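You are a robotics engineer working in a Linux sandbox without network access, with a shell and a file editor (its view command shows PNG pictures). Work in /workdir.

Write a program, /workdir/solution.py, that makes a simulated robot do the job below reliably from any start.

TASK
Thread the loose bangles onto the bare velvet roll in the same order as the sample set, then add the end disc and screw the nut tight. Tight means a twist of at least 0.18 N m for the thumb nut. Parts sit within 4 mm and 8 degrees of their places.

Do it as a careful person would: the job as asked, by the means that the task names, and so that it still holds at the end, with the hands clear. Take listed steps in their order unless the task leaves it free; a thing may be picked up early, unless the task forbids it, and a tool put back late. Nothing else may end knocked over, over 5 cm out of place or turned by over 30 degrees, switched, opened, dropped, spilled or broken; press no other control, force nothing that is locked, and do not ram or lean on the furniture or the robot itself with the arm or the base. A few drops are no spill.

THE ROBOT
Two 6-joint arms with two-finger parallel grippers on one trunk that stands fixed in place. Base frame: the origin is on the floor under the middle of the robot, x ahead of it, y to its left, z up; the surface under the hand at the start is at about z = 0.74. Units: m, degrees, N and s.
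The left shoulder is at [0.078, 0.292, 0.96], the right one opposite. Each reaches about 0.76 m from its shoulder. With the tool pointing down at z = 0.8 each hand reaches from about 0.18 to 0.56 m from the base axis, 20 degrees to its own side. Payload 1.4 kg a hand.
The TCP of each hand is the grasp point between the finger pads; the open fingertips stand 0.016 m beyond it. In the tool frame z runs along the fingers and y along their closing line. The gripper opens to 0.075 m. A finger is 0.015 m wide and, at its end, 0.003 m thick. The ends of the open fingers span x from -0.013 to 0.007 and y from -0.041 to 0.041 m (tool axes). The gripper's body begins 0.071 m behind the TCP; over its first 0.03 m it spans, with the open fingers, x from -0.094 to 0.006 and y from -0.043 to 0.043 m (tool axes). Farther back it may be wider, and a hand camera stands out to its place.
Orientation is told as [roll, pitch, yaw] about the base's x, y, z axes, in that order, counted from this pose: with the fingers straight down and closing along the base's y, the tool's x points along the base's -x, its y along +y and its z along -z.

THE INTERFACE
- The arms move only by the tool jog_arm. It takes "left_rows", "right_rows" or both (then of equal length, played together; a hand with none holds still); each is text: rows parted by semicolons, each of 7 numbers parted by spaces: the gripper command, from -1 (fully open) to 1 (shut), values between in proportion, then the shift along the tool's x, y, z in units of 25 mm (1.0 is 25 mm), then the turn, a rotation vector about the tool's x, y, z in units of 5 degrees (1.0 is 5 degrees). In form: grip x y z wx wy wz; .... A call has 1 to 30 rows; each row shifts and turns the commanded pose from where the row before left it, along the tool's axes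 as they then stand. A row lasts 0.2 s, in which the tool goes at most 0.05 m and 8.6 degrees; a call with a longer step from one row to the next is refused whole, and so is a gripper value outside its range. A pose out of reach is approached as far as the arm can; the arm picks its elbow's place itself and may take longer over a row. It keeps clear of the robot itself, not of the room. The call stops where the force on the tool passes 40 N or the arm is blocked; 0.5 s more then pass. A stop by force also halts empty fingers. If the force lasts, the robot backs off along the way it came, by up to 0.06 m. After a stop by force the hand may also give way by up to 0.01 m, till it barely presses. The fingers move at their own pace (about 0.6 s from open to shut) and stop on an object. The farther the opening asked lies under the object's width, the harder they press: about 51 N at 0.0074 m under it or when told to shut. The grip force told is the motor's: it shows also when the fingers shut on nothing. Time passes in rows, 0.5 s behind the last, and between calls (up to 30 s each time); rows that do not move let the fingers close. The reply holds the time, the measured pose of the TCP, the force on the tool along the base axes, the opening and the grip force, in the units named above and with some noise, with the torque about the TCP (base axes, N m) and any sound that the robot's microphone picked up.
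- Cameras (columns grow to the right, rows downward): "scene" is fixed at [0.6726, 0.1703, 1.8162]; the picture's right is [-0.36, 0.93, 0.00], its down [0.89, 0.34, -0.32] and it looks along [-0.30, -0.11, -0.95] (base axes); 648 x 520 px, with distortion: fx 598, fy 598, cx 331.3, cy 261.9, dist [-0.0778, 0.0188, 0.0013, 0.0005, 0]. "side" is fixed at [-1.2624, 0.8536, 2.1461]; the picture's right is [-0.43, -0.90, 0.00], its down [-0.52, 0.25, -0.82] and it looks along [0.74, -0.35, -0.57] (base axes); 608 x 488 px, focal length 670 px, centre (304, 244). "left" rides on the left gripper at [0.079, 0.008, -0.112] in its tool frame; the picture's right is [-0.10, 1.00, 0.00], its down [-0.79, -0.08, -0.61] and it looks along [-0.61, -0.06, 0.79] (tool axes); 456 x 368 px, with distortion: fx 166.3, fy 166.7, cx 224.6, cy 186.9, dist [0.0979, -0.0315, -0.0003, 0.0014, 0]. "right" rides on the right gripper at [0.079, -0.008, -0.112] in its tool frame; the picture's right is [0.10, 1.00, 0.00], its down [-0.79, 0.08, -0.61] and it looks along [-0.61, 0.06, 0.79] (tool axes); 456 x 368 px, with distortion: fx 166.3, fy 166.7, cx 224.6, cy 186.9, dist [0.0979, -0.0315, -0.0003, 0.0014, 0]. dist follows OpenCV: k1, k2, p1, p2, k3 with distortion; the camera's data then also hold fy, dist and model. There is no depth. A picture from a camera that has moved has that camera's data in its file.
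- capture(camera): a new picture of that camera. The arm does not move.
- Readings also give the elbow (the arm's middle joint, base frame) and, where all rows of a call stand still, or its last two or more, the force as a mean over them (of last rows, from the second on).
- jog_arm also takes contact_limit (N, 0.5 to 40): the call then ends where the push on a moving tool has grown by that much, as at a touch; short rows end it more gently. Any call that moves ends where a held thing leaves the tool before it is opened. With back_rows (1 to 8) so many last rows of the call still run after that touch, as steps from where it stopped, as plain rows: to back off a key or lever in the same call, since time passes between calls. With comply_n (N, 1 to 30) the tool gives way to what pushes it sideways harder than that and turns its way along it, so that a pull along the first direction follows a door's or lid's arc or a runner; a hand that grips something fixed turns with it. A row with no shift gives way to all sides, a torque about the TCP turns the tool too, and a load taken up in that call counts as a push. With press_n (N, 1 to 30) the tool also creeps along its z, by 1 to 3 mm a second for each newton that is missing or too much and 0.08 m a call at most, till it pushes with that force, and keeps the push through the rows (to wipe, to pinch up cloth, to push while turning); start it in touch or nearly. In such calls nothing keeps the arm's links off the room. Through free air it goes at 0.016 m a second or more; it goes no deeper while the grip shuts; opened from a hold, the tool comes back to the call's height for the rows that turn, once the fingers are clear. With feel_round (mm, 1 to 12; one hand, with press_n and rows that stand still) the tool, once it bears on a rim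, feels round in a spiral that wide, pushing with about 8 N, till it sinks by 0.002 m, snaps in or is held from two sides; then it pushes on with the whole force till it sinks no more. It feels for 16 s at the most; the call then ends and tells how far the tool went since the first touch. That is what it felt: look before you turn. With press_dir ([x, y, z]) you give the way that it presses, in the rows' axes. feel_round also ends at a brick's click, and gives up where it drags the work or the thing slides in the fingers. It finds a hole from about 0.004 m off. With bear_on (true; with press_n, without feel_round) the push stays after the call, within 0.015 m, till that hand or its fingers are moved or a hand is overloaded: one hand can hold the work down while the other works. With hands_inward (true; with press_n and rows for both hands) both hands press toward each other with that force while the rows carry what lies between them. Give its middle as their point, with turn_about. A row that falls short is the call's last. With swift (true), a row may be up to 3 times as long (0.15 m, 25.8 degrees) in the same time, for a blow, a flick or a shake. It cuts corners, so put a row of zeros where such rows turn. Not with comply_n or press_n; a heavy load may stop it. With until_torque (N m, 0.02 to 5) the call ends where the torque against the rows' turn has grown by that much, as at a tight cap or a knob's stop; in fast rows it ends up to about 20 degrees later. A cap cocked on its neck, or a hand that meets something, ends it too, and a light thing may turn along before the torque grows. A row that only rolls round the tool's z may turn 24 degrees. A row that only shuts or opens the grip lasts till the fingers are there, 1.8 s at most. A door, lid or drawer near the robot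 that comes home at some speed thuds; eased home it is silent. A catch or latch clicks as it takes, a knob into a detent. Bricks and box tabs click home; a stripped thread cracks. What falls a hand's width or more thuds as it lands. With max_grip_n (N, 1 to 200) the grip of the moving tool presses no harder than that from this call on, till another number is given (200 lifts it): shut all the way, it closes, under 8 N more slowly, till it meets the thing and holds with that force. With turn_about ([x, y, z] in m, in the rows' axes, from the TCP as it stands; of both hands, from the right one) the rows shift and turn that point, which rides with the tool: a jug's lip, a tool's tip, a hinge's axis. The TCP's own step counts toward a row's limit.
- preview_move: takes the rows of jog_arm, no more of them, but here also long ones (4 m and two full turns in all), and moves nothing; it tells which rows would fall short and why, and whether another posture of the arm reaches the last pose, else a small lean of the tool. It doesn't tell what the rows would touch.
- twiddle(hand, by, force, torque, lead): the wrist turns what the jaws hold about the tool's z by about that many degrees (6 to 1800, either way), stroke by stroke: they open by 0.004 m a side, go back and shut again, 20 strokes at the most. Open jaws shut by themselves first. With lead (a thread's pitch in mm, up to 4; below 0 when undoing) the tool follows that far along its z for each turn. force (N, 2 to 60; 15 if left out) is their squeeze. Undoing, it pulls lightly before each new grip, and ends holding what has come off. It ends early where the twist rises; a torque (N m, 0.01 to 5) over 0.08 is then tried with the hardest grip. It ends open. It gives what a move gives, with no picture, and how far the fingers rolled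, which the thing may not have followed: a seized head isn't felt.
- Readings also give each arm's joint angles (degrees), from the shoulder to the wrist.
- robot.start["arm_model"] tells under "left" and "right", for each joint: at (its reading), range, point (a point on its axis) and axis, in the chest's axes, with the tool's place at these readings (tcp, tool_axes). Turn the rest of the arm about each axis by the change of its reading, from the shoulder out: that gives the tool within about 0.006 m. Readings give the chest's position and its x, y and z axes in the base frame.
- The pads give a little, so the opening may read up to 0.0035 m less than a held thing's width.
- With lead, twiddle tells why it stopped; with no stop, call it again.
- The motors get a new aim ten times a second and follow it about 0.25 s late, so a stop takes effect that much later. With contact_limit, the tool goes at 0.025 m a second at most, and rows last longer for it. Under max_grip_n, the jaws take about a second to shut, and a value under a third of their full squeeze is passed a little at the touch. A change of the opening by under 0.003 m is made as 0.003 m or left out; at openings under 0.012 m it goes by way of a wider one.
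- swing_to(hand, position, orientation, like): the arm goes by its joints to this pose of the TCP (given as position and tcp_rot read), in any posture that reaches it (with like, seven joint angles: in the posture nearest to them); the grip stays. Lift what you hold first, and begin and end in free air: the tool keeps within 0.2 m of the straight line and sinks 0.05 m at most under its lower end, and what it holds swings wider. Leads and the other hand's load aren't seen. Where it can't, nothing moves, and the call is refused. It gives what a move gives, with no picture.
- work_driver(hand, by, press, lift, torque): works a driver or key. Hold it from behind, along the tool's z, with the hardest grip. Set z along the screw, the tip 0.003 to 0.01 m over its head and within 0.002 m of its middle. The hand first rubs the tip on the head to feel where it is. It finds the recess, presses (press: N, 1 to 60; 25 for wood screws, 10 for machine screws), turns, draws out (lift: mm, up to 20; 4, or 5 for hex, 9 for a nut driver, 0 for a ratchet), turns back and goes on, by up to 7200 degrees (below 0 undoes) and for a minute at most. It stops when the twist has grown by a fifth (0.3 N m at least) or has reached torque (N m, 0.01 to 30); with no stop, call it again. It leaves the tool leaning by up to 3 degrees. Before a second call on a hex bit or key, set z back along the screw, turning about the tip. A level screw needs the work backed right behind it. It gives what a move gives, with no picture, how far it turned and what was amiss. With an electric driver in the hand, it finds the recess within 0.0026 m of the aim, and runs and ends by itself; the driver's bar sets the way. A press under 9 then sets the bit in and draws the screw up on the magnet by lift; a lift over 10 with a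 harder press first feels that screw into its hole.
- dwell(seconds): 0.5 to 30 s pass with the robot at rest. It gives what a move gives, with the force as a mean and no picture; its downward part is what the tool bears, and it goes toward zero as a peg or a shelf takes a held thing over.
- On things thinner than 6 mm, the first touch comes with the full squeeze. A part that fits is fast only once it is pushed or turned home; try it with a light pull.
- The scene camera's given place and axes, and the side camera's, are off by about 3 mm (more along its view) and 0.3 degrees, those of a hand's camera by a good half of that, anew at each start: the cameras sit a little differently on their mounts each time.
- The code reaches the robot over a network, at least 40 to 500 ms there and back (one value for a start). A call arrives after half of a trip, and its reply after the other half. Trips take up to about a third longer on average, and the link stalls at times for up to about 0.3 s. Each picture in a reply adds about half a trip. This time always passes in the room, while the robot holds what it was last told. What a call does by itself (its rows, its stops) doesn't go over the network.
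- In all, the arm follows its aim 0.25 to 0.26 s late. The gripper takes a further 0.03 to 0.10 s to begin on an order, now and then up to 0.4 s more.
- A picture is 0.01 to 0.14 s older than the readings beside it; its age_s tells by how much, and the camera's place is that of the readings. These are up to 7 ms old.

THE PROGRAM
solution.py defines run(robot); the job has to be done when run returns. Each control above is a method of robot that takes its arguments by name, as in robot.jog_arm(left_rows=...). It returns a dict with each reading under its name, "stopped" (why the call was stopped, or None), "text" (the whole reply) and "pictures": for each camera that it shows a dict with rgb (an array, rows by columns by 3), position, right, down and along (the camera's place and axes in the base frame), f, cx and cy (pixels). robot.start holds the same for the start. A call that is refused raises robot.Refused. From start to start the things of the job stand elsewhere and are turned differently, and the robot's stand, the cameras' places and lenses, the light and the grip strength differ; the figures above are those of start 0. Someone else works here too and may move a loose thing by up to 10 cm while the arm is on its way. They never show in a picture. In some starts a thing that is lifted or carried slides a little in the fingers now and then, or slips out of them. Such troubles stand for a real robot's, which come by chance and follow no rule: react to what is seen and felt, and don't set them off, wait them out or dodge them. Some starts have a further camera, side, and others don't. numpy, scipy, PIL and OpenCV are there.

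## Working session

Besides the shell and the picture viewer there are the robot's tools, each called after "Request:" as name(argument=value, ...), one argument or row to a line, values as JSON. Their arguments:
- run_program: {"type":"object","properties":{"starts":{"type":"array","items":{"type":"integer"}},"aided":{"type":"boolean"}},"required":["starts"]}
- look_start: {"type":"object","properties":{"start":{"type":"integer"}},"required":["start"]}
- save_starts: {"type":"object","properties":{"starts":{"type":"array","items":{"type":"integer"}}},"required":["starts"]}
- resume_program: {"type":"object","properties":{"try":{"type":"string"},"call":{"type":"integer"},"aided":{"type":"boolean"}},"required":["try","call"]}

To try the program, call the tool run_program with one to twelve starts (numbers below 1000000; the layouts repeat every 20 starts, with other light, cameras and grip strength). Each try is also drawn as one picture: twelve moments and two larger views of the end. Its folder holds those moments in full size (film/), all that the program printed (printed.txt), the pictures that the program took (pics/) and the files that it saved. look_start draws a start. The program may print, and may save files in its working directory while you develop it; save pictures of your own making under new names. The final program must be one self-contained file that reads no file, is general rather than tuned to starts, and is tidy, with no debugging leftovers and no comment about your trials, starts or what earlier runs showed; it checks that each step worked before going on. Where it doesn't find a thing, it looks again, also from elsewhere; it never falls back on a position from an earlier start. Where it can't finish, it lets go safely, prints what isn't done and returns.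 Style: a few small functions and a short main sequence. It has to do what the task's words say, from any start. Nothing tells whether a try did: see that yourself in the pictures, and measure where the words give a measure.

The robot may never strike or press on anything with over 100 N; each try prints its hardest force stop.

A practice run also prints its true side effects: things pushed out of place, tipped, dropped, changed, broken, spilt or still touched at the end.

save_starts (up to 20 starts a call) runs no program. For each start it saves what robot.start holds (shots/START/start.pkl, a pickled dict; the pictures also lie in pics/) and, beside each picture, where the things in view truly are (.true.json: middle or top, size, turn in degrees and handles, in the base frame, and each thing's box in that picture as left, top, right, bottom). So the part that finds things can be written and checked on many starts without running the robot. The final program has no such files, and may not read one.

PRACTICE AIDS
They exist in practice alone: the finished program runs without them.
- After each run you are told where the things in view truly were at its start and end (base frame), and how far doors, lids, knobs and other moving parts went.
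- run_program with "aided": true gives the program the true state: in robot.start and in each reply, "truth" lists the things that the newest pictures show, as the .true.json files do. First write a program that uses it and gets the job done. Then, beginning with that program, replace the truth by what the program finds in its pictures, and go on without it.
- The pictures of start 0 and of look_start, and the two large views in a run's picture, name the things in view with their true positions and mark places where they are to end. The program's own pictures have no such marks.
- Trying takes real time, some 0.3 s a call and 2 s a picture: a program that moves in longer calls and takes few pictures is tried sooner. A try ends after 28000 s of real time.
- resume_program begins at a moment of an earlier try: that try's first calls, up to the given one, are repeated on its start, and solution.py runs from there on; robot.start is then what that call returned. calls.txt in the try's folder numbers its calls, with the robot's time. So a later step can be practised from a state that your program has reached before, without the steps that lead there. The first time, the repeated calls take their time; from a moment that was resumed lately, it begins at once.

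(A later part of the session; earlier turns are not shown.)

```bash
cd /workdir; cat src/60_job.py
```

```text
# ---------------------------------------------------------------- finding things

TOUR = [(0.27, 0.39, 10), (0.45, 0.39, 75), (0.40, 0.39, -40), (0.47, 0.25, -80),
        (0.36, 0.24, 35), (0.27, 0.20, -10), (0.44, 0.08, -95), (0.27, 0.04, -15)]


def tour(arms):
    """Pictures from all over the table."""
    shots, shift = [], next(arms[0].world.shifts)
    for arm in sorted(arms, key=lambda arm: arm.parked):
        for x, y, yaw in TOUR:
            place = np.array([x + 0.02 * shift, arm.out * (y - 0.04 * abs(shift)), TRAVEL])
            arm.visit(place, tool_axes(arm.out * (yaw + 12 * shift), 0))
            shots.append((arm.picture(), arm))
    return shots


def calibrate(world, shots):
    """Learn the arms' errors from the coloured bangles, which show plainly even in a wrongly placed picture."""
    for view in itertools.starmap(View, shots):
        sights = [sight for sight in loose_parts(view, ["green"]) if sight.kind in HUES and sight.quality > 0.68]
        world.take_in(view, world.match(sights, 0.1))
    world.things.clear()


def map_stands(world, shots):
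    for kind in sorted({"roll", "sample"} - set(world.stands)):
        seen = []
        for view in itertools.starmap(View, shots):
            view.screens = []
            sights = [recognise_stand(view, kind, guess) for guess in stand_guesses(view)]
            seen += [(sight, view) for sight in sights if sight.quality > 0.45]
        if seen:
            support = [sum(b.quality - 0.4 for b, _ in seen if apart(a.centre, b.centre) < 0.015) + a.quality for a, _ in seen]
            sight, view = seen[np.argmax(support)]
            world.stands[kind] = Thing(world, sight)
            world.take_in(view, {world.stands[kind]: sight})


def map_parts(world, shots):
    world.things.clear()
    for view in itertools.starmap(View, shots):
        world.take_in(view, world.match(loose_parts(view), 0.05))
    dbg('map', world)


def survey(arms):
    """Learn the arms' errors, and put the stands and the loose parts on the map."""
    world = arms[0].world
    for _ in range(3):
        shots = tour(arms)
        calibrate(world, shots)
        map_stands(world, shots)
        if len(world.stands) == 2:
            return map_parts(world, shots)
    raise Setback("the roll or the sample set is not in sight")


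def side_views(arms, thing):
    """Poses from which a stand shows from the side, the best first."""
    lean, height, back = dict(sample=(32.0, 0.14, 0.085), roll=(28.0, 0.225, 0.07))[thing.kind]
    options = []
    for arm in arms:
        R = tool_axes(heading(thing.place - arm.chain.shoulder) + YAWS, lean)
        p = thing.place + height * UP - back * unit(R[..., 2] * [1, 1, 0])
        values = merit(arm, p, R, rise=0) - hidden(arm, p, R, thing.place + 0.05 * UP, thing) / 4
        options += [(value, arm, *pose) for value, *pose in zip(values, p, R) if value > -50]
    return [option[1:] for option in sorted(options, key=lambda option: -option[0])]


def find_stand(view, kind):
    """A stand as it shows in this picture; if it has been moved, the map is put right."""
    world = view.arm.world
    thing, other = world.stands[kind], world.stands["roll" if kind == "sample" else "sample"]
    view.screens = [screen for screen in view.screens if (screen[1] != thing.place).any()]
    sight = fit_stand(view, kind, thing.place, world.stack, sway=1)
    if sight.quality < 0.5:
        guesses = [guess for guess in stand_guesses(view) if apart(guess, thing.place) < 0.12 and apart(guess, other.place) > 0.08]
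        sight = max([sight] + [fit_stand(view, kind, guess, world.stack) for guess in guesses], key=lambda sight: sight.quality)
    dbg('stand', view, sight, thing)
    if sight.quality < 0.4:
        raise Setback(f"the {kind} does not show")
    if apart(sight.centre, thing.place) > 0.005:
        thing.put(sight.centre)
    return sight


def side_looks(arms, kind, watcher=None):
    """A stand as it shows from one side after another; a hand that is watching it looks first."""
    for rank in [None] * bool(watcher) + [0, 4, 8, 2, 6, 1]:
        with contextlib.suppress(Setback):
            arm = watcher
            if rank is not None:
                poses = side_views(arms, arms[0].world.stands[kind])
                if not poses:
                    return
                arm, p, R = poses[rank % len(poses)]
                arm.visit(p, R)
            view = arm.look()
            yield view, find_stand(view, kind)


def read_sample(arms):
    """The order of the sample set, once two readings agree."""
    seen = []
    for view, sample in side_looks(arms, "sample"):
        order = read_stack(view, sample)
        dbg('read', view, sample, order)
        if order and order in seen:
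            return order
        seen.append(order)
    raise Setback("the sample set cannot be read")


# ---------------------------------------------------------------- taking and carrying parts

BESIDE = 0.0265  # how far from the roll's axis a fingertip passes its side
SQUEEZE = dict(disc=(0.063, 0.054), nut=(0.034, 0.023))


def inspect(arm, thing, R):
    """Hover over a part and look at it and its neighbours; what does not show from three sides is taken off the map."""
    world = arm.world
    arm.visit(holding(thing.kind, thing.place, thing.axis, R) + HOVER * UP, R)
    view = arm.look()
    own = recognise_tilted(view, thing.kind, thing.place)
    sights = loose_parts(view, known=[own])
    if own.quality > 0.35 and apart(own.centre, thing.place) < 0.012 and all(apart(own.centre, s.centre) > 0.035 for s in sights):
        sights.append(own)
    pairs = world.match(sights, 0.05)
    for other, sight in pairs.items():
        if apart(other.place, sight.centre) > 0.01:
            other.put(sight.centre)
    thing.loosen(0.003)
    world.take_in(view, pairs)
    thing.checked = thing in pairs
    dbg('inspect', view, pairs.get(thing), thing)
    if not thing.checked:
        thing.blocked.append(R[:, 1])
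        if len(thing.blocked) > 2:
            world.things.remove(thing)
    return thing.checked and pairs[thing].kind == thing.kind


def candidates(world, kind):
    """Parts taken to be of this kind; else those of which the map has more than the set needs."""
    surplus = Counter(thing.kind for thing in world.things) + Counter(world.stack) - Counter(world.parts)
    return ([thing for thing in world.things if thing.kind == kind]
            or [thing for thing in world.things if surplus[thing.kind] and not thing.checked])


def find_part(arms, kind):
    """A part of this kind, seen from close by; where the map has none, the table is searched anew."""
    world = arms[0].world
    for search in (False, True):
        if search:
            map_parts(world, tour(arms))
        for _ in range(9):
            plans = [(*plan_pick(arms, thing), thing) for thing in candidates(world, kind)]
            plans = [plan for plan in plans if plan[0] > -50]
            if not plans:
                break
            _, arm, R, thing = max(plans, key=lambda plan: plan[0] + 10 * min(plan[3].votes[kind], 0.3) - 25 * len(plan[3].blocked))
            if inspect(arm, thing, R) and thing.kind == kind:
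                return thing
    raise Setback(f"no {kind} part is found within reach")


def pick(arms, thing):
    """Take a part from outside with a light grip, and lift it; returns the arm that holds it."""
    world, kind = thing.world, thing.kind
    value, arm, R = plan_pick(arms, thing)
    if value < -50:
        raise Setback(f"the {kind} part is out of reach")
    tilt = frame(thing.axis).T @ R
    arm.visit(holding(kind, thing.place, thing.axis, R) + HOVER * UP, R)
    for rise, within in ((HEIGHT[kind] + 0.012, 0.005), (0.006, 1), (0, 0.002)):
        R = frame(thing.axis) @ tilt
        arm.settle(holding(kind, thing.place, thing.axis, R) + rise * thing.axis, R, within)
        view = arm.look()
        sight = Sight(kind, *fit(view, SHAPES[kind], thing.place, thing.axis, slack=0.005, sway=1 if kind == "nut" else 5))
        dbg('track', view, sight, thing)
        if sight.quality > 0.33 and apart(sight.centre, thing.place) < 0.008:
            thing.loosen(0.001)
            world.take_in(view, {thing: sight})
        elif rise:
            thing.blocked.append(R[:, 1])
            raise Setback(f"the {kind} part is not where it was")
    dbg('grip', arm, thing)
    p, R = view.tool
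    thing.blocked.append(R[:, 1])
    if np.linalg.norm((p - holding(kind, thing.place, thing.axis, R)) * [0.7, 0.7, 1]) > 0.005:
        raise Setback(f"the hand does not get to the {kind} part")
    arm.held = Held(kind, R.T @ (thing.place - p) * [1, 0, 1], np.degrees(np.arcsin(-R[:, 0] @ thing.axis)))
    arm.grip(*SQUEEZE.get(kind, (0.0655, 0.0618, 0.0582)))
    world.vacated += [thing.place] * (thing in world.things)
    arm.slide(HOVER * UP)
    see_held(arm, arm.look())
    world.things = [other for other in world.things if other is not thing]
    return arm


def held_part(arm, shift=0.0, tip=0.0):
    """Shape, middle and axis of the part in the hand; a bangle gives in the grip."""
    (p, R), (kind, centre, lean) = arm.true(arm.q), arm.held
    shape = SHAPES[kind].squeezed(R[:, 1], min(1, arm.reply["finger_gap"] / 0.062) if kind in BANGLES else 1)
    return shape, p + R @ (centre + shift), R @ tool_axes(0, lean + tip)[2]


def see_held(arm, view):
    """Measure how the part sits in the fingers, and return its middle; the nut is too small to show its tilt."""
    (p, R), kind = arm.true(arm.q), arm.held.kind
    sway, tips = (0.5, [0]) if kind == "nut" else (3, [-15, 0, 15])
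    fits = [fit(view, *held_part(arm), slack=0.003, sway=sway)]
    if fits[0][2] < 0.5:
        shifts = 0.004 * X, -0.004 * X, 0.004 * UP
        fits += [fit(view, *held_part(arm, shift, tip), slack=0.005, sway=3 * sway) for shift in shifts for tip in tips]
    middle, axis, quality = max(fits, key=lambda found: found[2])
    dbg('held', view, Sight(kind, middle, axis, quality), arm)
    if quality < 0.35 or kind in SQUEEZE and view.gap < arm.gap + 0.0017:
        raise Setback(f"the {kind} part is not in the fingers")
    arm.held = Held(kind, R.T @ (middle - p), arm.held.lean if kind == "nut" else np.degrees(np.arcsin(-R[:, 0] @ axis)))
    arm.aside += 0.3 * (arm.held.centre[1] - arm.aside)
    return middle


def let_go(arm):
    arm.grip(OPEN)
    arm.held = None
    arm.follow(arm.column(*arm.true(arm.q)))


def free_spots(world):
    """Clear places on the board, between the roll and the parts that lie on it; nearest to the robot's middle first."""
    roll = world.stands["roll"].place
    ends = [thing.place for thing in world.things + [world.stands["sample"]]] + world.vacated
    spots = np.array([roll + (end - roll) * share for end in ends for share in np.linspace(0.3, 1, 8)])
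    room = np.min([apart(spots, thing.place) - (0.08 if thing.kind in HEIGHT else 0.12)
                   for thing in world.things + list(world.stands.values())], axis=0)
    spots = spots[room > 0] * [1, 1, 0] + BOARD * UP
    return spots[np.argsort(apart(spots, np.array([0.33, 0, 0])))]


def set_down(arm):
    """Lay the part in the hand on a clear place from which it can go onto the roll, or else where it came from."""
    world, kind = arm.world, arm.held.kind
    thing = Thing(world, Sight(kind, world.vacated[-1], UP, 0))
    for spot in [*free_spots(world), world.vacated[-1]]:
        thing.put(spot)
        lean = np.clip(arm.held.lean, -20 if spot is world.vacated[-1] else -4, 36)
        centre = thing.place + (0.002 + 0.03 * np.sin(np.radians(abs(arm.held.lean - lean)))) * UP
        value, yaw = plan_carry(arm, centre, lean)
        if value > -50 and (spot is world.vacated[-1] or plan_pick([arm, arm.other], thing)[0] > -5):
            R = tool_axes(yaw, lean)
            p = centre - R @ arm.held.centre
            dbg('set down', kind, arm.side, centre, lean)
            arm.visit(p + HOVER * UP, R)
            for rise in (0.015, 0.004, 0):
                arm.settle(p + rise * UP, R)
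            thing.votes[kind] = 1
            world.things.append(thing)
            return let_go(arm)
    raise Setback(f"there is no clear place for the {kind} part")


# ---------------------------------------------------------------- putting parts on the roll

def roll_top(view, last):
    """The roll itself, without the loosely seated bangles; where its top is hidden, it keeps its last lean."""
    world = view.arm.world
    last, sway = (last, 0.2) if last else (find_stand(view, "roll"), 1)
    view.screens = [screen for screen in view.screens if (screen[1] != world.stands["roll"].place).any()]
    if world.stack:
        high = (0.166 if "disc" in world.stack else stack_top(world.stack)) - BASE_TOP
        view.screens.append((tube(8, 33, high * 1000), last.centre + (BASE_TOP + high / 2) * last.axis, last.axis))
    shape = stand(*{"disc"} & set(world.stack))
    return Sight("roll", *fit(view, shape, last.centre, last.axis, slack=0.003, sway=sway, plain=False))


def see_across(arm, top, last):
    """The roll, and the part in this hand with its quality, as the other hand sees them; this hand sees the roll's `top` there."""
    view, (p, R) = arm.other.look(), arm.true(arm.q)
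    screens, (shape, middle, axis) = view.screens, held_part(arm)
    tips = [p + R @ [-0.003, side * (arm.reply["finger_gap"] / 2 + 0.003), 0.016] for side in (1, -1)]
    view.screens = screens + [(shape, middle, axis)] + [(FINGER_SHAPE, tip, -R[:, 2]) for tip in tips]
    roll = roll_top(view, last)
    shift = roll.centre + ROLL_TOP * roll.axis - top
    view.screens = screens + [(FINGER_SHAPE, tip + shift, -R[:, 2]) for tip in tips]
    return view, roll, Sight(arm.held.kind, *fit(view, shape, middle + shift, axis, slack=0.004, sway=2))


def sureness(view, point):
    """A camera is sure of a point only across its line of sight."""
    ray = unit(point - view.eye)
    level = unit(np.cross(ray, UP))
    return np.outer(level, level) + 0.03 * (np.eye(3) - 0.9 * np.outer(ray, ray))


def offsets(arm, watched):
    """Again and again: where the part in the hand is from the top of the roll, and whether all cameras agree on it."""
    own = other = None
    while True:
        view = arm.look()
        middle = see_held(arm, view)
        view.screens.append(held_part(arm))
        own = roll_top(view, own)
        top = own.centre + ROLL_TOP * own.axis
        miss, sure = middle - top, not watched
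        across = part = None
        if watched:
            across, other, part = see_across(arm, top, other)
            sure = min(own.quality, other.quality, part.quality) > 0.3
            if sure:
                mine, theirs = sureness(view, top), sureness(across, top)
                miss = np.linalg.solve(mine + theirs, mine @ miss + theirs @ (part.centre - other.centre - ROLL_TOP * other.axis))
        dbg('lower', view, own, miss, middle - top, across, other, part, arm)
        if own.quality < 0.3 or np.hypot(*miss[:2]) > 0.03:
            raise Setback(f"the roll is not under the {arm.held.kind} part")
        yield miss, sure


def centre_over(arm, yaw):
    """Bring the part in the hand onto the roll's axis; returns how high it is over the roll's foot.

    The other hand watches from the side, except for the nut, which the fingers hide from there.
    """
    kind, centre, lean = arm.held
    R, height = tool_axes(yaw, lean), poised(kind) - ROLL_TOP
    p = arm.world.stands["roll"].place + poised(kind) * UP - R @ centre
    arm.visit(p + HOVER * UP, R)
    if kind != "nut":
        value, *pose = plan_watch(arm, p, R)
        dbg('watch', value, yaw, heading(pose[1][:, 2]), apart(pose[0], p))
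        if value < -50:
            raise Setback("the other hand cannot watch the roll")
        arm.other.visit(*pose, alone=False)
    for step, (miss, sure) in zip(range(10), offsets(arm, kind != "nut")):
        if abs(arm.held.lean - lean) > 12:
            raise Setback(f"the {kind} part has turned in the fingers")
        misses = np.hypot(*(miss - SHIFT)[:2]) / 0.0006, abs(miss[2] - height) / 0.003, angle(held_part(arm)[2], UP) / 4
        if (sure or step > 4) and max(misses) < 1 + step / 10:
            return ROLL_TOP + miss[2]
        (here, axes), R = arm.true(arm.q), tool_axes(yaw, arm.held.lean)
        goal = here + (axes - R) @ arm.held.centre - miss + height * UP + SHIFT
        if step:
            arm.settle(goal, R, 0.0005)
        else:
            arm.settle(goal + 0.008 * UP, R, 0.002)
    raise Setback(f"the {kind} part cannot be centred over the roll")


def fetch(arms, kind):
    """Get a part into a hand that can bring it onto the roll; returns that arm and its yaw there."""
    world = arms[0].world
    roll = world.stands["roll"]
    for _ in range(3):
        caught, world.caught = world.caught, None
        arm = pick(arms, caught or find_part(arms, kind))
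        value, yaw = plan_carry(arm, roll.place + poised(kind) * UP, arm.held.lean, roll)
        if value > -50 and -14 < arm.held.lean < 38:
            return arm, yaw
        set_down(arm)
    raise Setback(f"no hand can bring the {kind} part to the roll")


def put_bangle(arm, yaw):
    """Bring a bangle round the roll's bevel, from where it slides down; any touch would tip it in the fingers."""
    centre_over(arm, yaw)
    dbg('sunk', arm, 0)


def put_disc(arm, yaw):
    """Lower the disc over the stud onto the roll."""
    for _ in range(3):
        centre_over(arm, yaw)
        sunk = arm.sink(0.024)
        dbg('sunk', arm, sunk)
        if sunk > 0.014:
            return
    raise Setback("the disc does not go over the stud")


def put_nut(arm, yaw):
    """Set the nut on the stud, where it centres itself."""
    sunk = arm.sink(centre_over(arm, yaw) - NUT_SET + 0.001)
    dbg('sunk', arm, sunk)


def note_caught(view, sight):
    """Note a part that hangs aslant on the roll, to be taken again."""
    world = view.arm.world
    world.caught = Thing(world, sight)
    world.take_in(view, {world.caught: sight})


def nudge_down(arms, bangle, roll, deeper):
    """Press down the high side of a bangle that hangs on the roll, with a fingertip that follows the bevel outward."""
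    kind, foot = bangle.kind, arms[0].world.stands["roll"].place
    value, arm, R = plan_nudge(arms, foot + ROLL_TOP * UP, unit(bangle.axis * [1, 1, 0]))
    dbg('nudge', value, arm.side, angle(R[:, 1], unit(bangle.axis * [1, 1, 0])), angle(R[:, 2], -UP), angle(bangle.axis, UP))
    if value < -50:
        raise Setback("the top of the roll is out of reach")
    hanging, high = (bangle.centre - roll.centre) @ frame(roll.axis), -R[:, 1] * np.sign(R[:, 1] @ bangle.axis)
    shift = (BESIDE - OPEN / 2) * high - arm.aside * R[:, 1]
    arm.visit(standing(foot + (ROLL_TOP + HOVER) * UP + shift, R), R)
    for rise in (0.012, 0.004):
        view = arm.look()
        view.screens.append((SHAPES[kind], foot + hanging, bangle.axis))
        roll = roll_top(view, None)
        view.screens = [(stand(), roll.centre, roll.axis)]
        bangle = Sight(kind, *fit(view, SHAPES[kind], roll.centre + frame(roll.axis) @ hanging, bangle.axis, slack=0.003, sway=3))
        ray = roll.centre + hanging[2] * roll.axis - view.eye  # the roll's axis lies this way; the bangle tells better how far
        foot = view.eye + ray * (bangle.centre - view.eye)[2] / ray[2] - hanging[2] * UP
        crest = bangle.centre - foot + 0.028 * unit(high - (high @ bangle.axis) * bangle.axis) + 0.45 * HEIGHT[kind] * bangle.axis
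        dbg('crest', view, roll, bangle, crest @ high, crest[2], arm, foot)
        arm.settle(standing(foot + (crest[2] + rise) * UP + shift, R), R, 0.0009, 0.3)
    radii = np.arange(BESIDE, np.clip(crest @ high - 0.0055, 0.005, 0.021), -0.0015)[::-1]
    heights = np.maximum(np.linspace(crest[2] + 0.002, 0.149, len(radii)), np.interp(radii, [0.019, BESIDE], [0.1615, 0.149])) - deeper
    gaps = OPEN - 2 * (BESIDE - radii)
    arm.grip(gaps[0] + 0.004, gaps[0])
    for arm.gap, depth in zip([*gaps, OPEN], -np.diff([crest[2] + 0.004, *heights, 0.137])):
        arm.sink(depth)
        dbg('spread', arm, foot, high, depth)
    dbg('spread', arm, foot, high, None)
    let_go(arm)


def bangle_is_on(arms, kind, watcher):
    """Has the bangle come down onto the stack? If it hangs on the roll's top, it is helped down."""
    for tried, deeper in enumerate([0.0015, 0.003, 0, 0.0045] * 2 + [None]):
        for view, roll in itertools.islice(side_looks(arms, "roll", watcher), 3):
            gain, bangle = stack_gain(view, roll, arms[0].world.stack, kind), on_top([(view, roll)], kind)
            dbg('caught', view, roll, bangle, kind, gain)
            hangs = angle(bangle.axis, roll.axis) > 9 and bangle.quality > 0.5 + gain / 4
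            if gain > 0.04 and (not hangs or tried > 3):
                return True
            if hangs:
                break
        else:
            return False
        if deeper is None:
            return note_caught(view, bangle)
        watcher = None
        with retrying(arms):
            nudge_down(arms, bangle, roll, deeper)


def disc_is_on(arms, kind, watcher):
    """Does the disc lie on the roll's top?"""
    for view, roll in itertools.islice(side_looks(arms, "roll", watcher), 3):
        disc = on_top([(view, roll)], kind)
        dbg('cap', view, roll, disc)
        if disc.quality > 0.45 and angle(disc.axis, roll.axis) < 8 and (disc.centre - roll.centre) @ roll.axis < 0.171:
            return True


def nut_is_on(arms, *_):
    """Does the nut sit upright on the stud, as seen from two sides?"""
    for _ in range(3):
        with retrying(arms):
            nut, looks = arms[0].world.stands["roll"].place + NUT_SET * UP, []
            _, arm, axes = plan_strokes(arms, nut)
            for R in axes[[-1, 0]]:
                arm.visit(holding("nut", nut, UP, R) + 0.025 * UP, R)
                view = arm.look()
                looks.append((view, find_stand(view, "roll")))
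            roll, sight = looks[-1][1], on_top(looks, "nut")
            dbg('cap', view, roll, sight)
            return sight.quality > 0.5 and (angle(sight.axis, roll.axis) < 12 or note_caught(view, sight))


def free_hands(arms):
    """After a setback: lay down what a hand still holds, and open it."""
    for arm in arms:
        for _ in range(2):
            with contextlib.suppress(Setback):
                if arm.held:
                    set_down(arm)
        arm.grip(OPEN)
        arm.held = None


@contextlib.contextmanager
def retrying(arms):
    """A setback ends the step, and leaves the hands ready for another try."""
    try:
        yield
    except Setback as reason:
        print(f"{reason}; trying again")
        free_hands(arms)


def add(arms, kind):
    """Put one part on the roll, and see that it is there."""
    world = arms[0].world
    put, is_on = dict(disc=(put_disc, disc_is_on), nut=(put_nut, nut_is_on)).get(kind, (put_bangle, bangle_is_on))
    for _ in range(9):
        at_roll, watcher = bool(world.caught), None
        with retrying(arms):
            arm, yaw = fetch(arms, kind)
            at_roll = True
            put(arm, yaw)
            let_go(arm)
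            watcher = None if arm.other.parked else arm.other
        if at_roll and is_on(arms, kind, watcher):
            world.stack += (kind,)
            return
    raise Setback(f"the {kind} part does not get onto the roll")


# ---------------------------------------------------------------- screwing the nut tight

class Strokes:
    """The strokes by which one hand turns the nut, and what they have taught about the arm."""

    def __init__(self, arms):
        self.home = arms[0].world.stands["roll"].place
        value, self.arm, self.axes = plan_strokes(arms, self.home + NUT_HOME * UP)
        dbg('strokes', value, self.arm.side, len(self.axes), np.degrees(np.arcsin(-self.axes[0, 2, 0])))
        if value < -50:
            raise Setback("the nut is out of reach")
        self.lags = np.zeros((len(self.axes), 3)) + self.arm.lag[2] * UP  # by how much the aim leads the hand at each step
        self.share = (len(self.axes) - 1) * STEP / 360  # of a full turn, in one stroke
        self.idle, self.free = [], []  # the forces read with an empty hand, and the twists while the nut ran freely

    def places(self):
        """Where the tool stands at each step."""
        view = self.arm.look()
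        roll = find_stand(view, "roll")
        nut = roll.centre + (NUT_HOME + 0.002) * roll.axis
        dbg('stroke', view, roll, nut)
        return holding("nut", nut, UP, self.axes) - self.arm.aside * self.axes[..., 1]

    def rehearse(self):
        """A stroke in the air over the nut, to learn how the hand trails its aim and what the joints' friction feels like."""
        arm, places, self.idle = self.arm, self.places() + 0.016 * UP, []
        arm.settle(places[0], self.axes[0])
        for p, R, lag in zip(places, self.axes, self.lags):
            arm.follow([arm.angles(p + lag, R)])
            here, tool = arm.true(arm.q)
            lag += 0.8 * (p + R @ GRIP - here - tool @ GRIP).clip(-0.008, 0.008)
            self.idle.append(arm.reply["force"])
            dbg('twist', arm, p, R, 0)
        dbg('nut', arm)
        arm.follow(arm.angles(places, self.axes)[::-1])

    def turn(self):
        """One clockwise stroke; has the twist risen well above the free run's?

        The roll stands loose: it is pressed onto the board, and the hand learns to give way where it pushes sideways.
        """
        arm, places = self.arm, self.places()
        arm.settle(places[0], self.axes[0], 0.0015, 0.5)
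        press = -0.11 * apart(places[0], arm.chain.shoulder) ** 2 * (UP + 0.2 * unit((places[0] - arm.chain.shoulder) * [1, 1, 0]))
        arm.grip(*SQUEEZE["nut"])
        if arm.reply["finger_gap"] < arm.gap + 0.0017:
            raise Setback("the nut is not between the fingers")
        twists, rises = [], [0]
        for i, (p, R, lag, idle) in enumerate(zip(places, self.axes, self.lags, self.idle)):
            arm.follow([arm.angles(p + lag + press, R)])
            lag[:2] += 0.0004 * np.subtract(arm.reply["force"], idle)[:2].clip(-3, 3)
            twists.append(arm.reply["torque"][2])
            rises.append(twists[i] - np.median([run[i] for run in self.free[-5:]]) if len(self.free) > 2 else 0)
            dbg('twist', arm, p, R, idle)
            tight = rises[-1] > 0.26 or min(rises[-2:]) > 0.14
            if tight:
                break
        else:
            self.free.append(twists)
        dbg('nut', arm, max(rises))
        arm.follow([arm.angles(p + lag, R)])
        arm.grip(0.05)
        arm.follow(arm.angles(places + 0.004 * UP, self.axes)[i::-1])
        return tight

    def screw_down(self):
        """Turn till the twist has risen in two of the last three strokes."""
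        arm, risen = self.arm, []
        arm.visit(holding("nut", arm.world.stands["roll"].place + NUT_SET * UP, UP, self.axes[0]) + 0.025 * UP, self.axes[0])
        arm.grip(0.05)
        for _ in range(0 if self.idle else 3):
            self.rehearse()
        while sum(risen[-3:]) < 2:
            if len(risen) * self.share > 10:
                raise Setback("the nut does not come tight")
            risen.append(self.turn())
        dbg('tight', self)


def tighten(arms):
    """Turn the nut till it is down on the disc and tight; if it comes off the stud, it is put on again."""
    world, strokes, turns = arms[0].world, None, 0
    for _ in range(5):
        if not strokes or apart(strokes.home, world.stands["roll"].place) > 0.025:
            strokes = Strokes(arms)
        before, tight = len(strokes.free), False
        with retrying(arms):
            strokes.screw_down()
            tight = True
        turns += (len(strokes.free) - before) * strokes.share
        if tight and turns > 3:
            return
        if not 2 < turns < 10 and not nut_is_on(arms):
            world.stack, turns = world.stack[:-1], 0
            add(arms, "nut")
    raise Setback("the nut does not come tight")


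# ---------------------------------------------------------------- the job

def start_up(arms):
    """Lift both hands away from whatever stands before them, and park them."""
    for arm in arms:
        if arm.true(arm.q)[0][2] < TRAVEL - 0.01:
            arm.slide([-0.025, 0, 0.03])
        arm.park()


def run(robot):
    world = World()
    arms = [Arm(robot, side, world) for side in ("left", "right")]
    arms[0].other, arms[1].other = arms[::-1]
    try:
        start_up(arms)
        survey(arms)
        world.parts = read_sample(arms) + ("disc", "nut")
        for kind in world.parts:
            dbg('=====', kind)
            add(arms, kind)
        tighten(arms)
        print("The set is threaded and the nut is tight.")
    except (Setback, robot.Refused) as reason:
        print(f"Not finished: {reason}. On the roll: {', '.join(world.stack) or 'nothing'}; the nut is not tight.")
        free_hands(arms)
    for arm in arms:
        with contextlib.suppress(Setback):
            arm.park()
```

```bash
cd /workdir; python3 dev/s4.py 032 | sed -e 's/<<LEFT[^>]*>>//g' | cut -c1-1500
```

```text
800: | go@158  (+0.0,+0.0) ON | te@246  (+0.0,+0.0) ON | pe@322  (+0.0,+0.0) ON | bl@398  (+0.0,+0.0) ON | gr@472  (+0.7,-0.8) ON | ru@560 <<the ruby part is not where it was @85>>  (+0.0,+0.0) ON | gr@675  (+0.0,+0.0) ON | bl@762  (+0.0,+0.0) ON | pe@831  (+0.0,+0.0) ON | te@952  (+0.0,+0.0) 137/0[+0.1 q0.8] | go@1040 <<the hand does not get to the gold part @161>>  (+0.0,+0.0) 147/0[+0.5 q0.7] | di@1179 (-0.7,-0.7) | nu@1281 (-2.9,-1.2) (-2.9,-1.2)  tight after 6.3 turns <<The set is threaded and the nut is tight. @244>>
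801: | go@185 setdown  (+0.0,+0.0) ON | te@365  (+0.0,+0.0) ON | pe@452  (+0.0,+0.0) ON | bl@529  (+0.0,+0.0) ON | gr@606  (+0.0,+0.0) ON | ru@682   setdown  (-0.8,-0.6) ON | gr@823 REMAP  (+0.0,+0.0) ON | bl@1076  (-0.7,+0.7) ON | pe@1154  (-0.7,-0.7) ON | te@1254 setdown  (+0.0,+0.0) 137/0[+0.5 q0.8] | go@1400 <<the gold part is out of reach @186>> REMAP <<the gold part is not where it was @205>> REMAP <<no gold part is found within reach @226>> REMAP <<the left arm stopped: it would meet the robot or leave its reach @243>> REMAP <<no gold part is found within reach @261>> REMAP <<the gold part is out of reach @278>> REMAP <<the gold part is not where it was @296>> REMAP <<no gold part is found within reach @313>> REMAP <<no gold part is found within reach @330>> <<Not finished: the gold part does not get onto the roll. On t @330>>
802: | go@185 (+0.0,+0.0) ON | te@280  (+0.0,+0.0) ON | pe@365 (+0.0,+0.0) ON | bl@455  (+0.0,+0.0) ON | gr@530 <<the green part is not in the fingers @75>> setdown  (+0.0,+0.0) ON | ru@704  (+0.0,+0.0) ON | gr@814 (+0.0,+0.0) ON | bl@924  setdown  (+0.0,+0.0) ON | pe@1049 <<the pearl part is not in the fingers @143>> setdown  (+0.0,+0.0) ON | te@1220  (+0.0,+0.0) 137/0[+0.2 q0.8] | go@1306 (+0.0,+0.0) 147/0[+0.4 q0.8] | di@1392 (-0.8,-0.7) | nu@1475 (+0.0,+0.0) tight after 6.0 turns <<The set is threaded and the nut is tight. @237>>
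803: | go@157  (+0.0,+0.0) ON | te@231  (+0.0,+0.0) ON | pe@323  (+0.9,-0.5) ON | bl@408  (+0.0,+0.0) ON | gr@516  (+0.0,+0.0) ON | ru@644 setdown  (+0.0,+0.0) ON | gr@802  setdown (-0.9,+0.5) ON | bl@957  (-0.9,+0.5) ON | pe@1035  setdown  (+0.9,-0.5) 147/20[-0.4 q0.7] Nr 147/28[-0.3 q0.7] Nr 146/18[-0.2 q0.8] Nr ON | te@1454  setdown  (+0.0,+0.0) 137/0[+0.3 q0.8] | go@1627 (+0.5,+0.9) 147/0[+0.4 q0.8] | di@1714 setdown (-0.5,-0.9) | nu@1869 REMAP (+0.0,+0.0) tight after 6.1 turns <<The set is threaded and the nut is tight. @331>>
804: | go@207  <<the gold part cannot be centred over the roll @43>> setdown ON[-0.5 q0.2] ON[-0.5 q0.2] ON[-0.5 q0.3]  (-0.8,-0.6) ON | te@564  (-0.8,-0.6) ON | pe@676  (+0.0,+0.0) ON | bl@774  (+0.0,+0.0) ON | gr@864 (+0.0,+0.0) ON | ru@979  (+0.0,+0.0) ON | gr@1112  setdown  (+0.0,+0.0) ON | bl@1249  (+0.0,+0.0) ON | pe@1332 (-0.8,-0.6) ON | te@1432  setdown (-0.8,-0.6) 137/0[+0.4 q0.7] | go@1602 <<the gold part is not where it was @198>>  (+0.0,+0.0) 147/0[+0.5 q0.7] | di@1733 (+0.6,-0.8) | nu@1858 (+0.0,+0.0) tight after 6.0 turns <<The set is threaded and the nut is tight. @266>>
805: | go@159 <<the gold part is out of reach @19>> <<the gold part is not where it was @21>> <<the hand does not get to the gold part @25>> setdown   (+0.7,-0.7) ON | te@445  (+0.0,+0.0) ON | pe@536  (-0.6,-0.8) ON | bl@614 (+0.0,+0.0) ON | gr@697  (+0.0,+0.0) ON | ru@769  (-0.7,-0.7) ON | gr@840  (-0.6,-0.8) ON | bl@913  (-0.6,-0.8) ON | pe@992  (-0.6,-0.8) 147/17[-0.3 q0.7] Nr ON[+0.6 q0.5] | te@1178  (-0.6,+0.8) 148/19[-0.3 q0.8] Nr 146/16[+0.2 q0.7] | go@1378 <<the gold part is not where it was @202>> <<the gold part is out of reach @204>> REMAP (-0.8,-0.6) 147/1[+0.5 q0.7] | di@1653 (+1.4,+0.0) | nu@1741 <<the nut part is not where it was @248>> setdown <<the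 nut part cannot be centred over the roll @271>> setdown <<STOPPED stopped in row 15 (right hand): the arm was blocked  @271>> setdown  <<STOPPED stopped in row 15 (right hand): the force on the too @271>> <<the roll does not show @272>> <<the roll does not show @273>> <<the roll does not show @274>> REMAP <<no nut part is found within reach @300>> REMAP <<STOPPED stopped in row 12 (left hand): the arm was blocked ( @322>> <<the left arm stopped: stopped in row 12 (left hand): the arm was blocked (hand on something outside) @322>> <<STOPPED stopped in row 12 (left hand): the arm was blocked ( @322>> <<the left arm stopped: stopped in row 12 (left hand): the arm was blocked (hand on something outside) @322>> <<STOPPED stopped in row 12 (left hand): the arm was blocked ( @322>> <<the left arm stopped: stopped in row 1
806: | go@182  (+0.0,+0.0) ON | te@304 <<the hand does not get to the teal part @37>>  (-0.6,-0.8) ON | pe@464  (-0.6,-0.8) ON | bl@578 <<the blue part is not in the fingers @72>> setdown  setdown  (+0.0,+0.0) ON | gr@877  (+0.0,+0.0) ON | ru@977  (+0.0,+0.0) ON[+0.1 q0.3] | gr@1094  (-0.6,-0.8) ON | bl@1187 REMAP <<the blue part is not in the fingers @163>> setdown <<the blue part is not where it was @168>> REMAP <<the blue part is not where it was @187>> <<the right arm stopped: it would meet the robot or leave its reach @189>> <<the blue part is not where it was @192>> REMAP <<no blue part is found within reach @220>> <<the right arm stopped: it would meet the robot or leave its reach @223>> REMAP <<the blue part is not where it was @244>> <<the blue part is not where it was @246>> <<Not finished: the blue part does not get onto the roll. On t @246>>
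807: | go@168 (+1.3,+0.7) ON | te@263 (+0.0,+0.0) ON | pe@344 (+1.2,+0.7) ON | bl@431 <<the blue part is not in the fingers @64>> setdown (+0.0,+0.0) ON | gr@581 (+0.0,+0.0) ON | ru@670 (+1.2,+0.7) 155/27[-0.2 q0.6] Nr ON | gr@836 setdown  (+0.0,+0.0) ON | bl@996 (+0.0,+0.0) ON | pe@1119 (+2.2,+0.4) 148/35[-0.3 q0.7] Nr ON | te@1314 setdown <<the teal part is not in the fingers @198>> setdown  (+1.0,-0.3) 137/0[+0.4 q0.7] | go@1550 (+0.0,+0.0) 147/0[+0.5 q0.7] | di@1642 setdown (+0.0,+0.0) | nu@1803 (+0.0,+0.0) tight after 5.7 turns <<The set is threaded and the nut is tight. @282>>
808: | go@155 (+0.0,+0.0) ON | te@230 (+0.0,+0.0) ON | pe@301  (-1.3,+0.6) ON | bl@381  (+0.0,+0.0) ON | gr@456  (+0.0,+0.0) ON | ru@537  (-1.0,-0.3) ON | gr@613 <<the hand does not get to the green part @102>>  (+0.0,+0.0) ON | bl@735  (+0.0,+0.0) ON | pe@810  (+0.0,+0.0) ON | te@896  setdown   (+0.0,+0.0) 137/0[+0.4 q0.7] | go@1036  (+0.0,+0.0) 147/0[+0.5 q0.6] | di@1115 (+0.0,+0.0) | nu@1183 (+0.0,+0.0) tight after 6.0 turns <<The set is threaded and the nut is tight. @222>>
809: | go@162 (+0.8,-0.6) ON | te@226 (+0.0,+0.0) ON | pe@300  (+0.0,+0.0) ON | bl@380 (+0.0,+0.0) ON | gr@458  (+0.8,-0.6) ON | ru@533  (+0.0,+0.0) ON | gr@617 (+0.0,+0.0) ON | bl@695  (+0.8,-0.6) ON | pe@765  (+0.0,+0.0) ON | te@843  (+0.0,+0.0) 137/0[+0.2 q0.8] | go@919 (+0.8,-0.6) 147/0[+0.4 q0.8] | di@1010 (+0.7,-0.8) | nu@1088  <<the nut part is not in the fingers @184>> setdown (+0.0,+0.0) tight after 5.7 turns <<The set is threaded and the nut is tight. @223>>
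810: | go@163  (+0.9,-0.5) ON | te@237  (+0.0,+0.0) ON | pe@331  (+0.0,+0.0) ON | bl@405  (+0.0,+0.0) ON | gr@488 (+0.9,-0.5) ON | ru@562 <<the ruby part is out of reach @84>> REMAP  setdown (+0.5,+0.9) ON | gr@878  setdown  (+0.0,+0.0) ON | bl@1026  (+0.0,+0.0) ON | pe@1104 (+0.0,+0.0) ON | te@1184 setdown (+0.0,+0.0) 137/0[+0.2 q0.8] | go@1344 (+0.5,+0.9) 147/0[+0.5 q0.7] | di@1426 setdown (-0.5,-0.9) | nu@1577 (+0.0,+0.0) tight after 5.7 turns <<The set is threaded and the nut is tight. @251>>
811: | go@171 (+0.0,+0.0) ON | te@253  (+0.0,+0.0) ON | pe@374  (+0.0,+0.0) ON | bl@454 (-0.8,+0.6) ON | gr@525  (-0.6,-0.8) ON | ru@615  (+0.0,+0.0) ON[+0.1 q0.3] | gr@746 setdown  (-0.6,-0.8) ON | bl@926  (-0.4,-0.9) ON | pe@1024  (+0.8,-0.6) ON | te@1113 (+0.0,+0.0) 137/0[+0.3 q0.8] | go@1192 <<the gold part is not where it was @175>> <<the gold part is not where it was @177>> REMAP <<the gold part is not where it was @195>>  (-0.8,+0.6) 147/0[+0.4 q0.8] | di@1588 (+0.8,-0.7) | nu@1678 (+0.0,+0.0) tight after 6.0 turns <<The set is threaded and the nut is tight. @260>>
```

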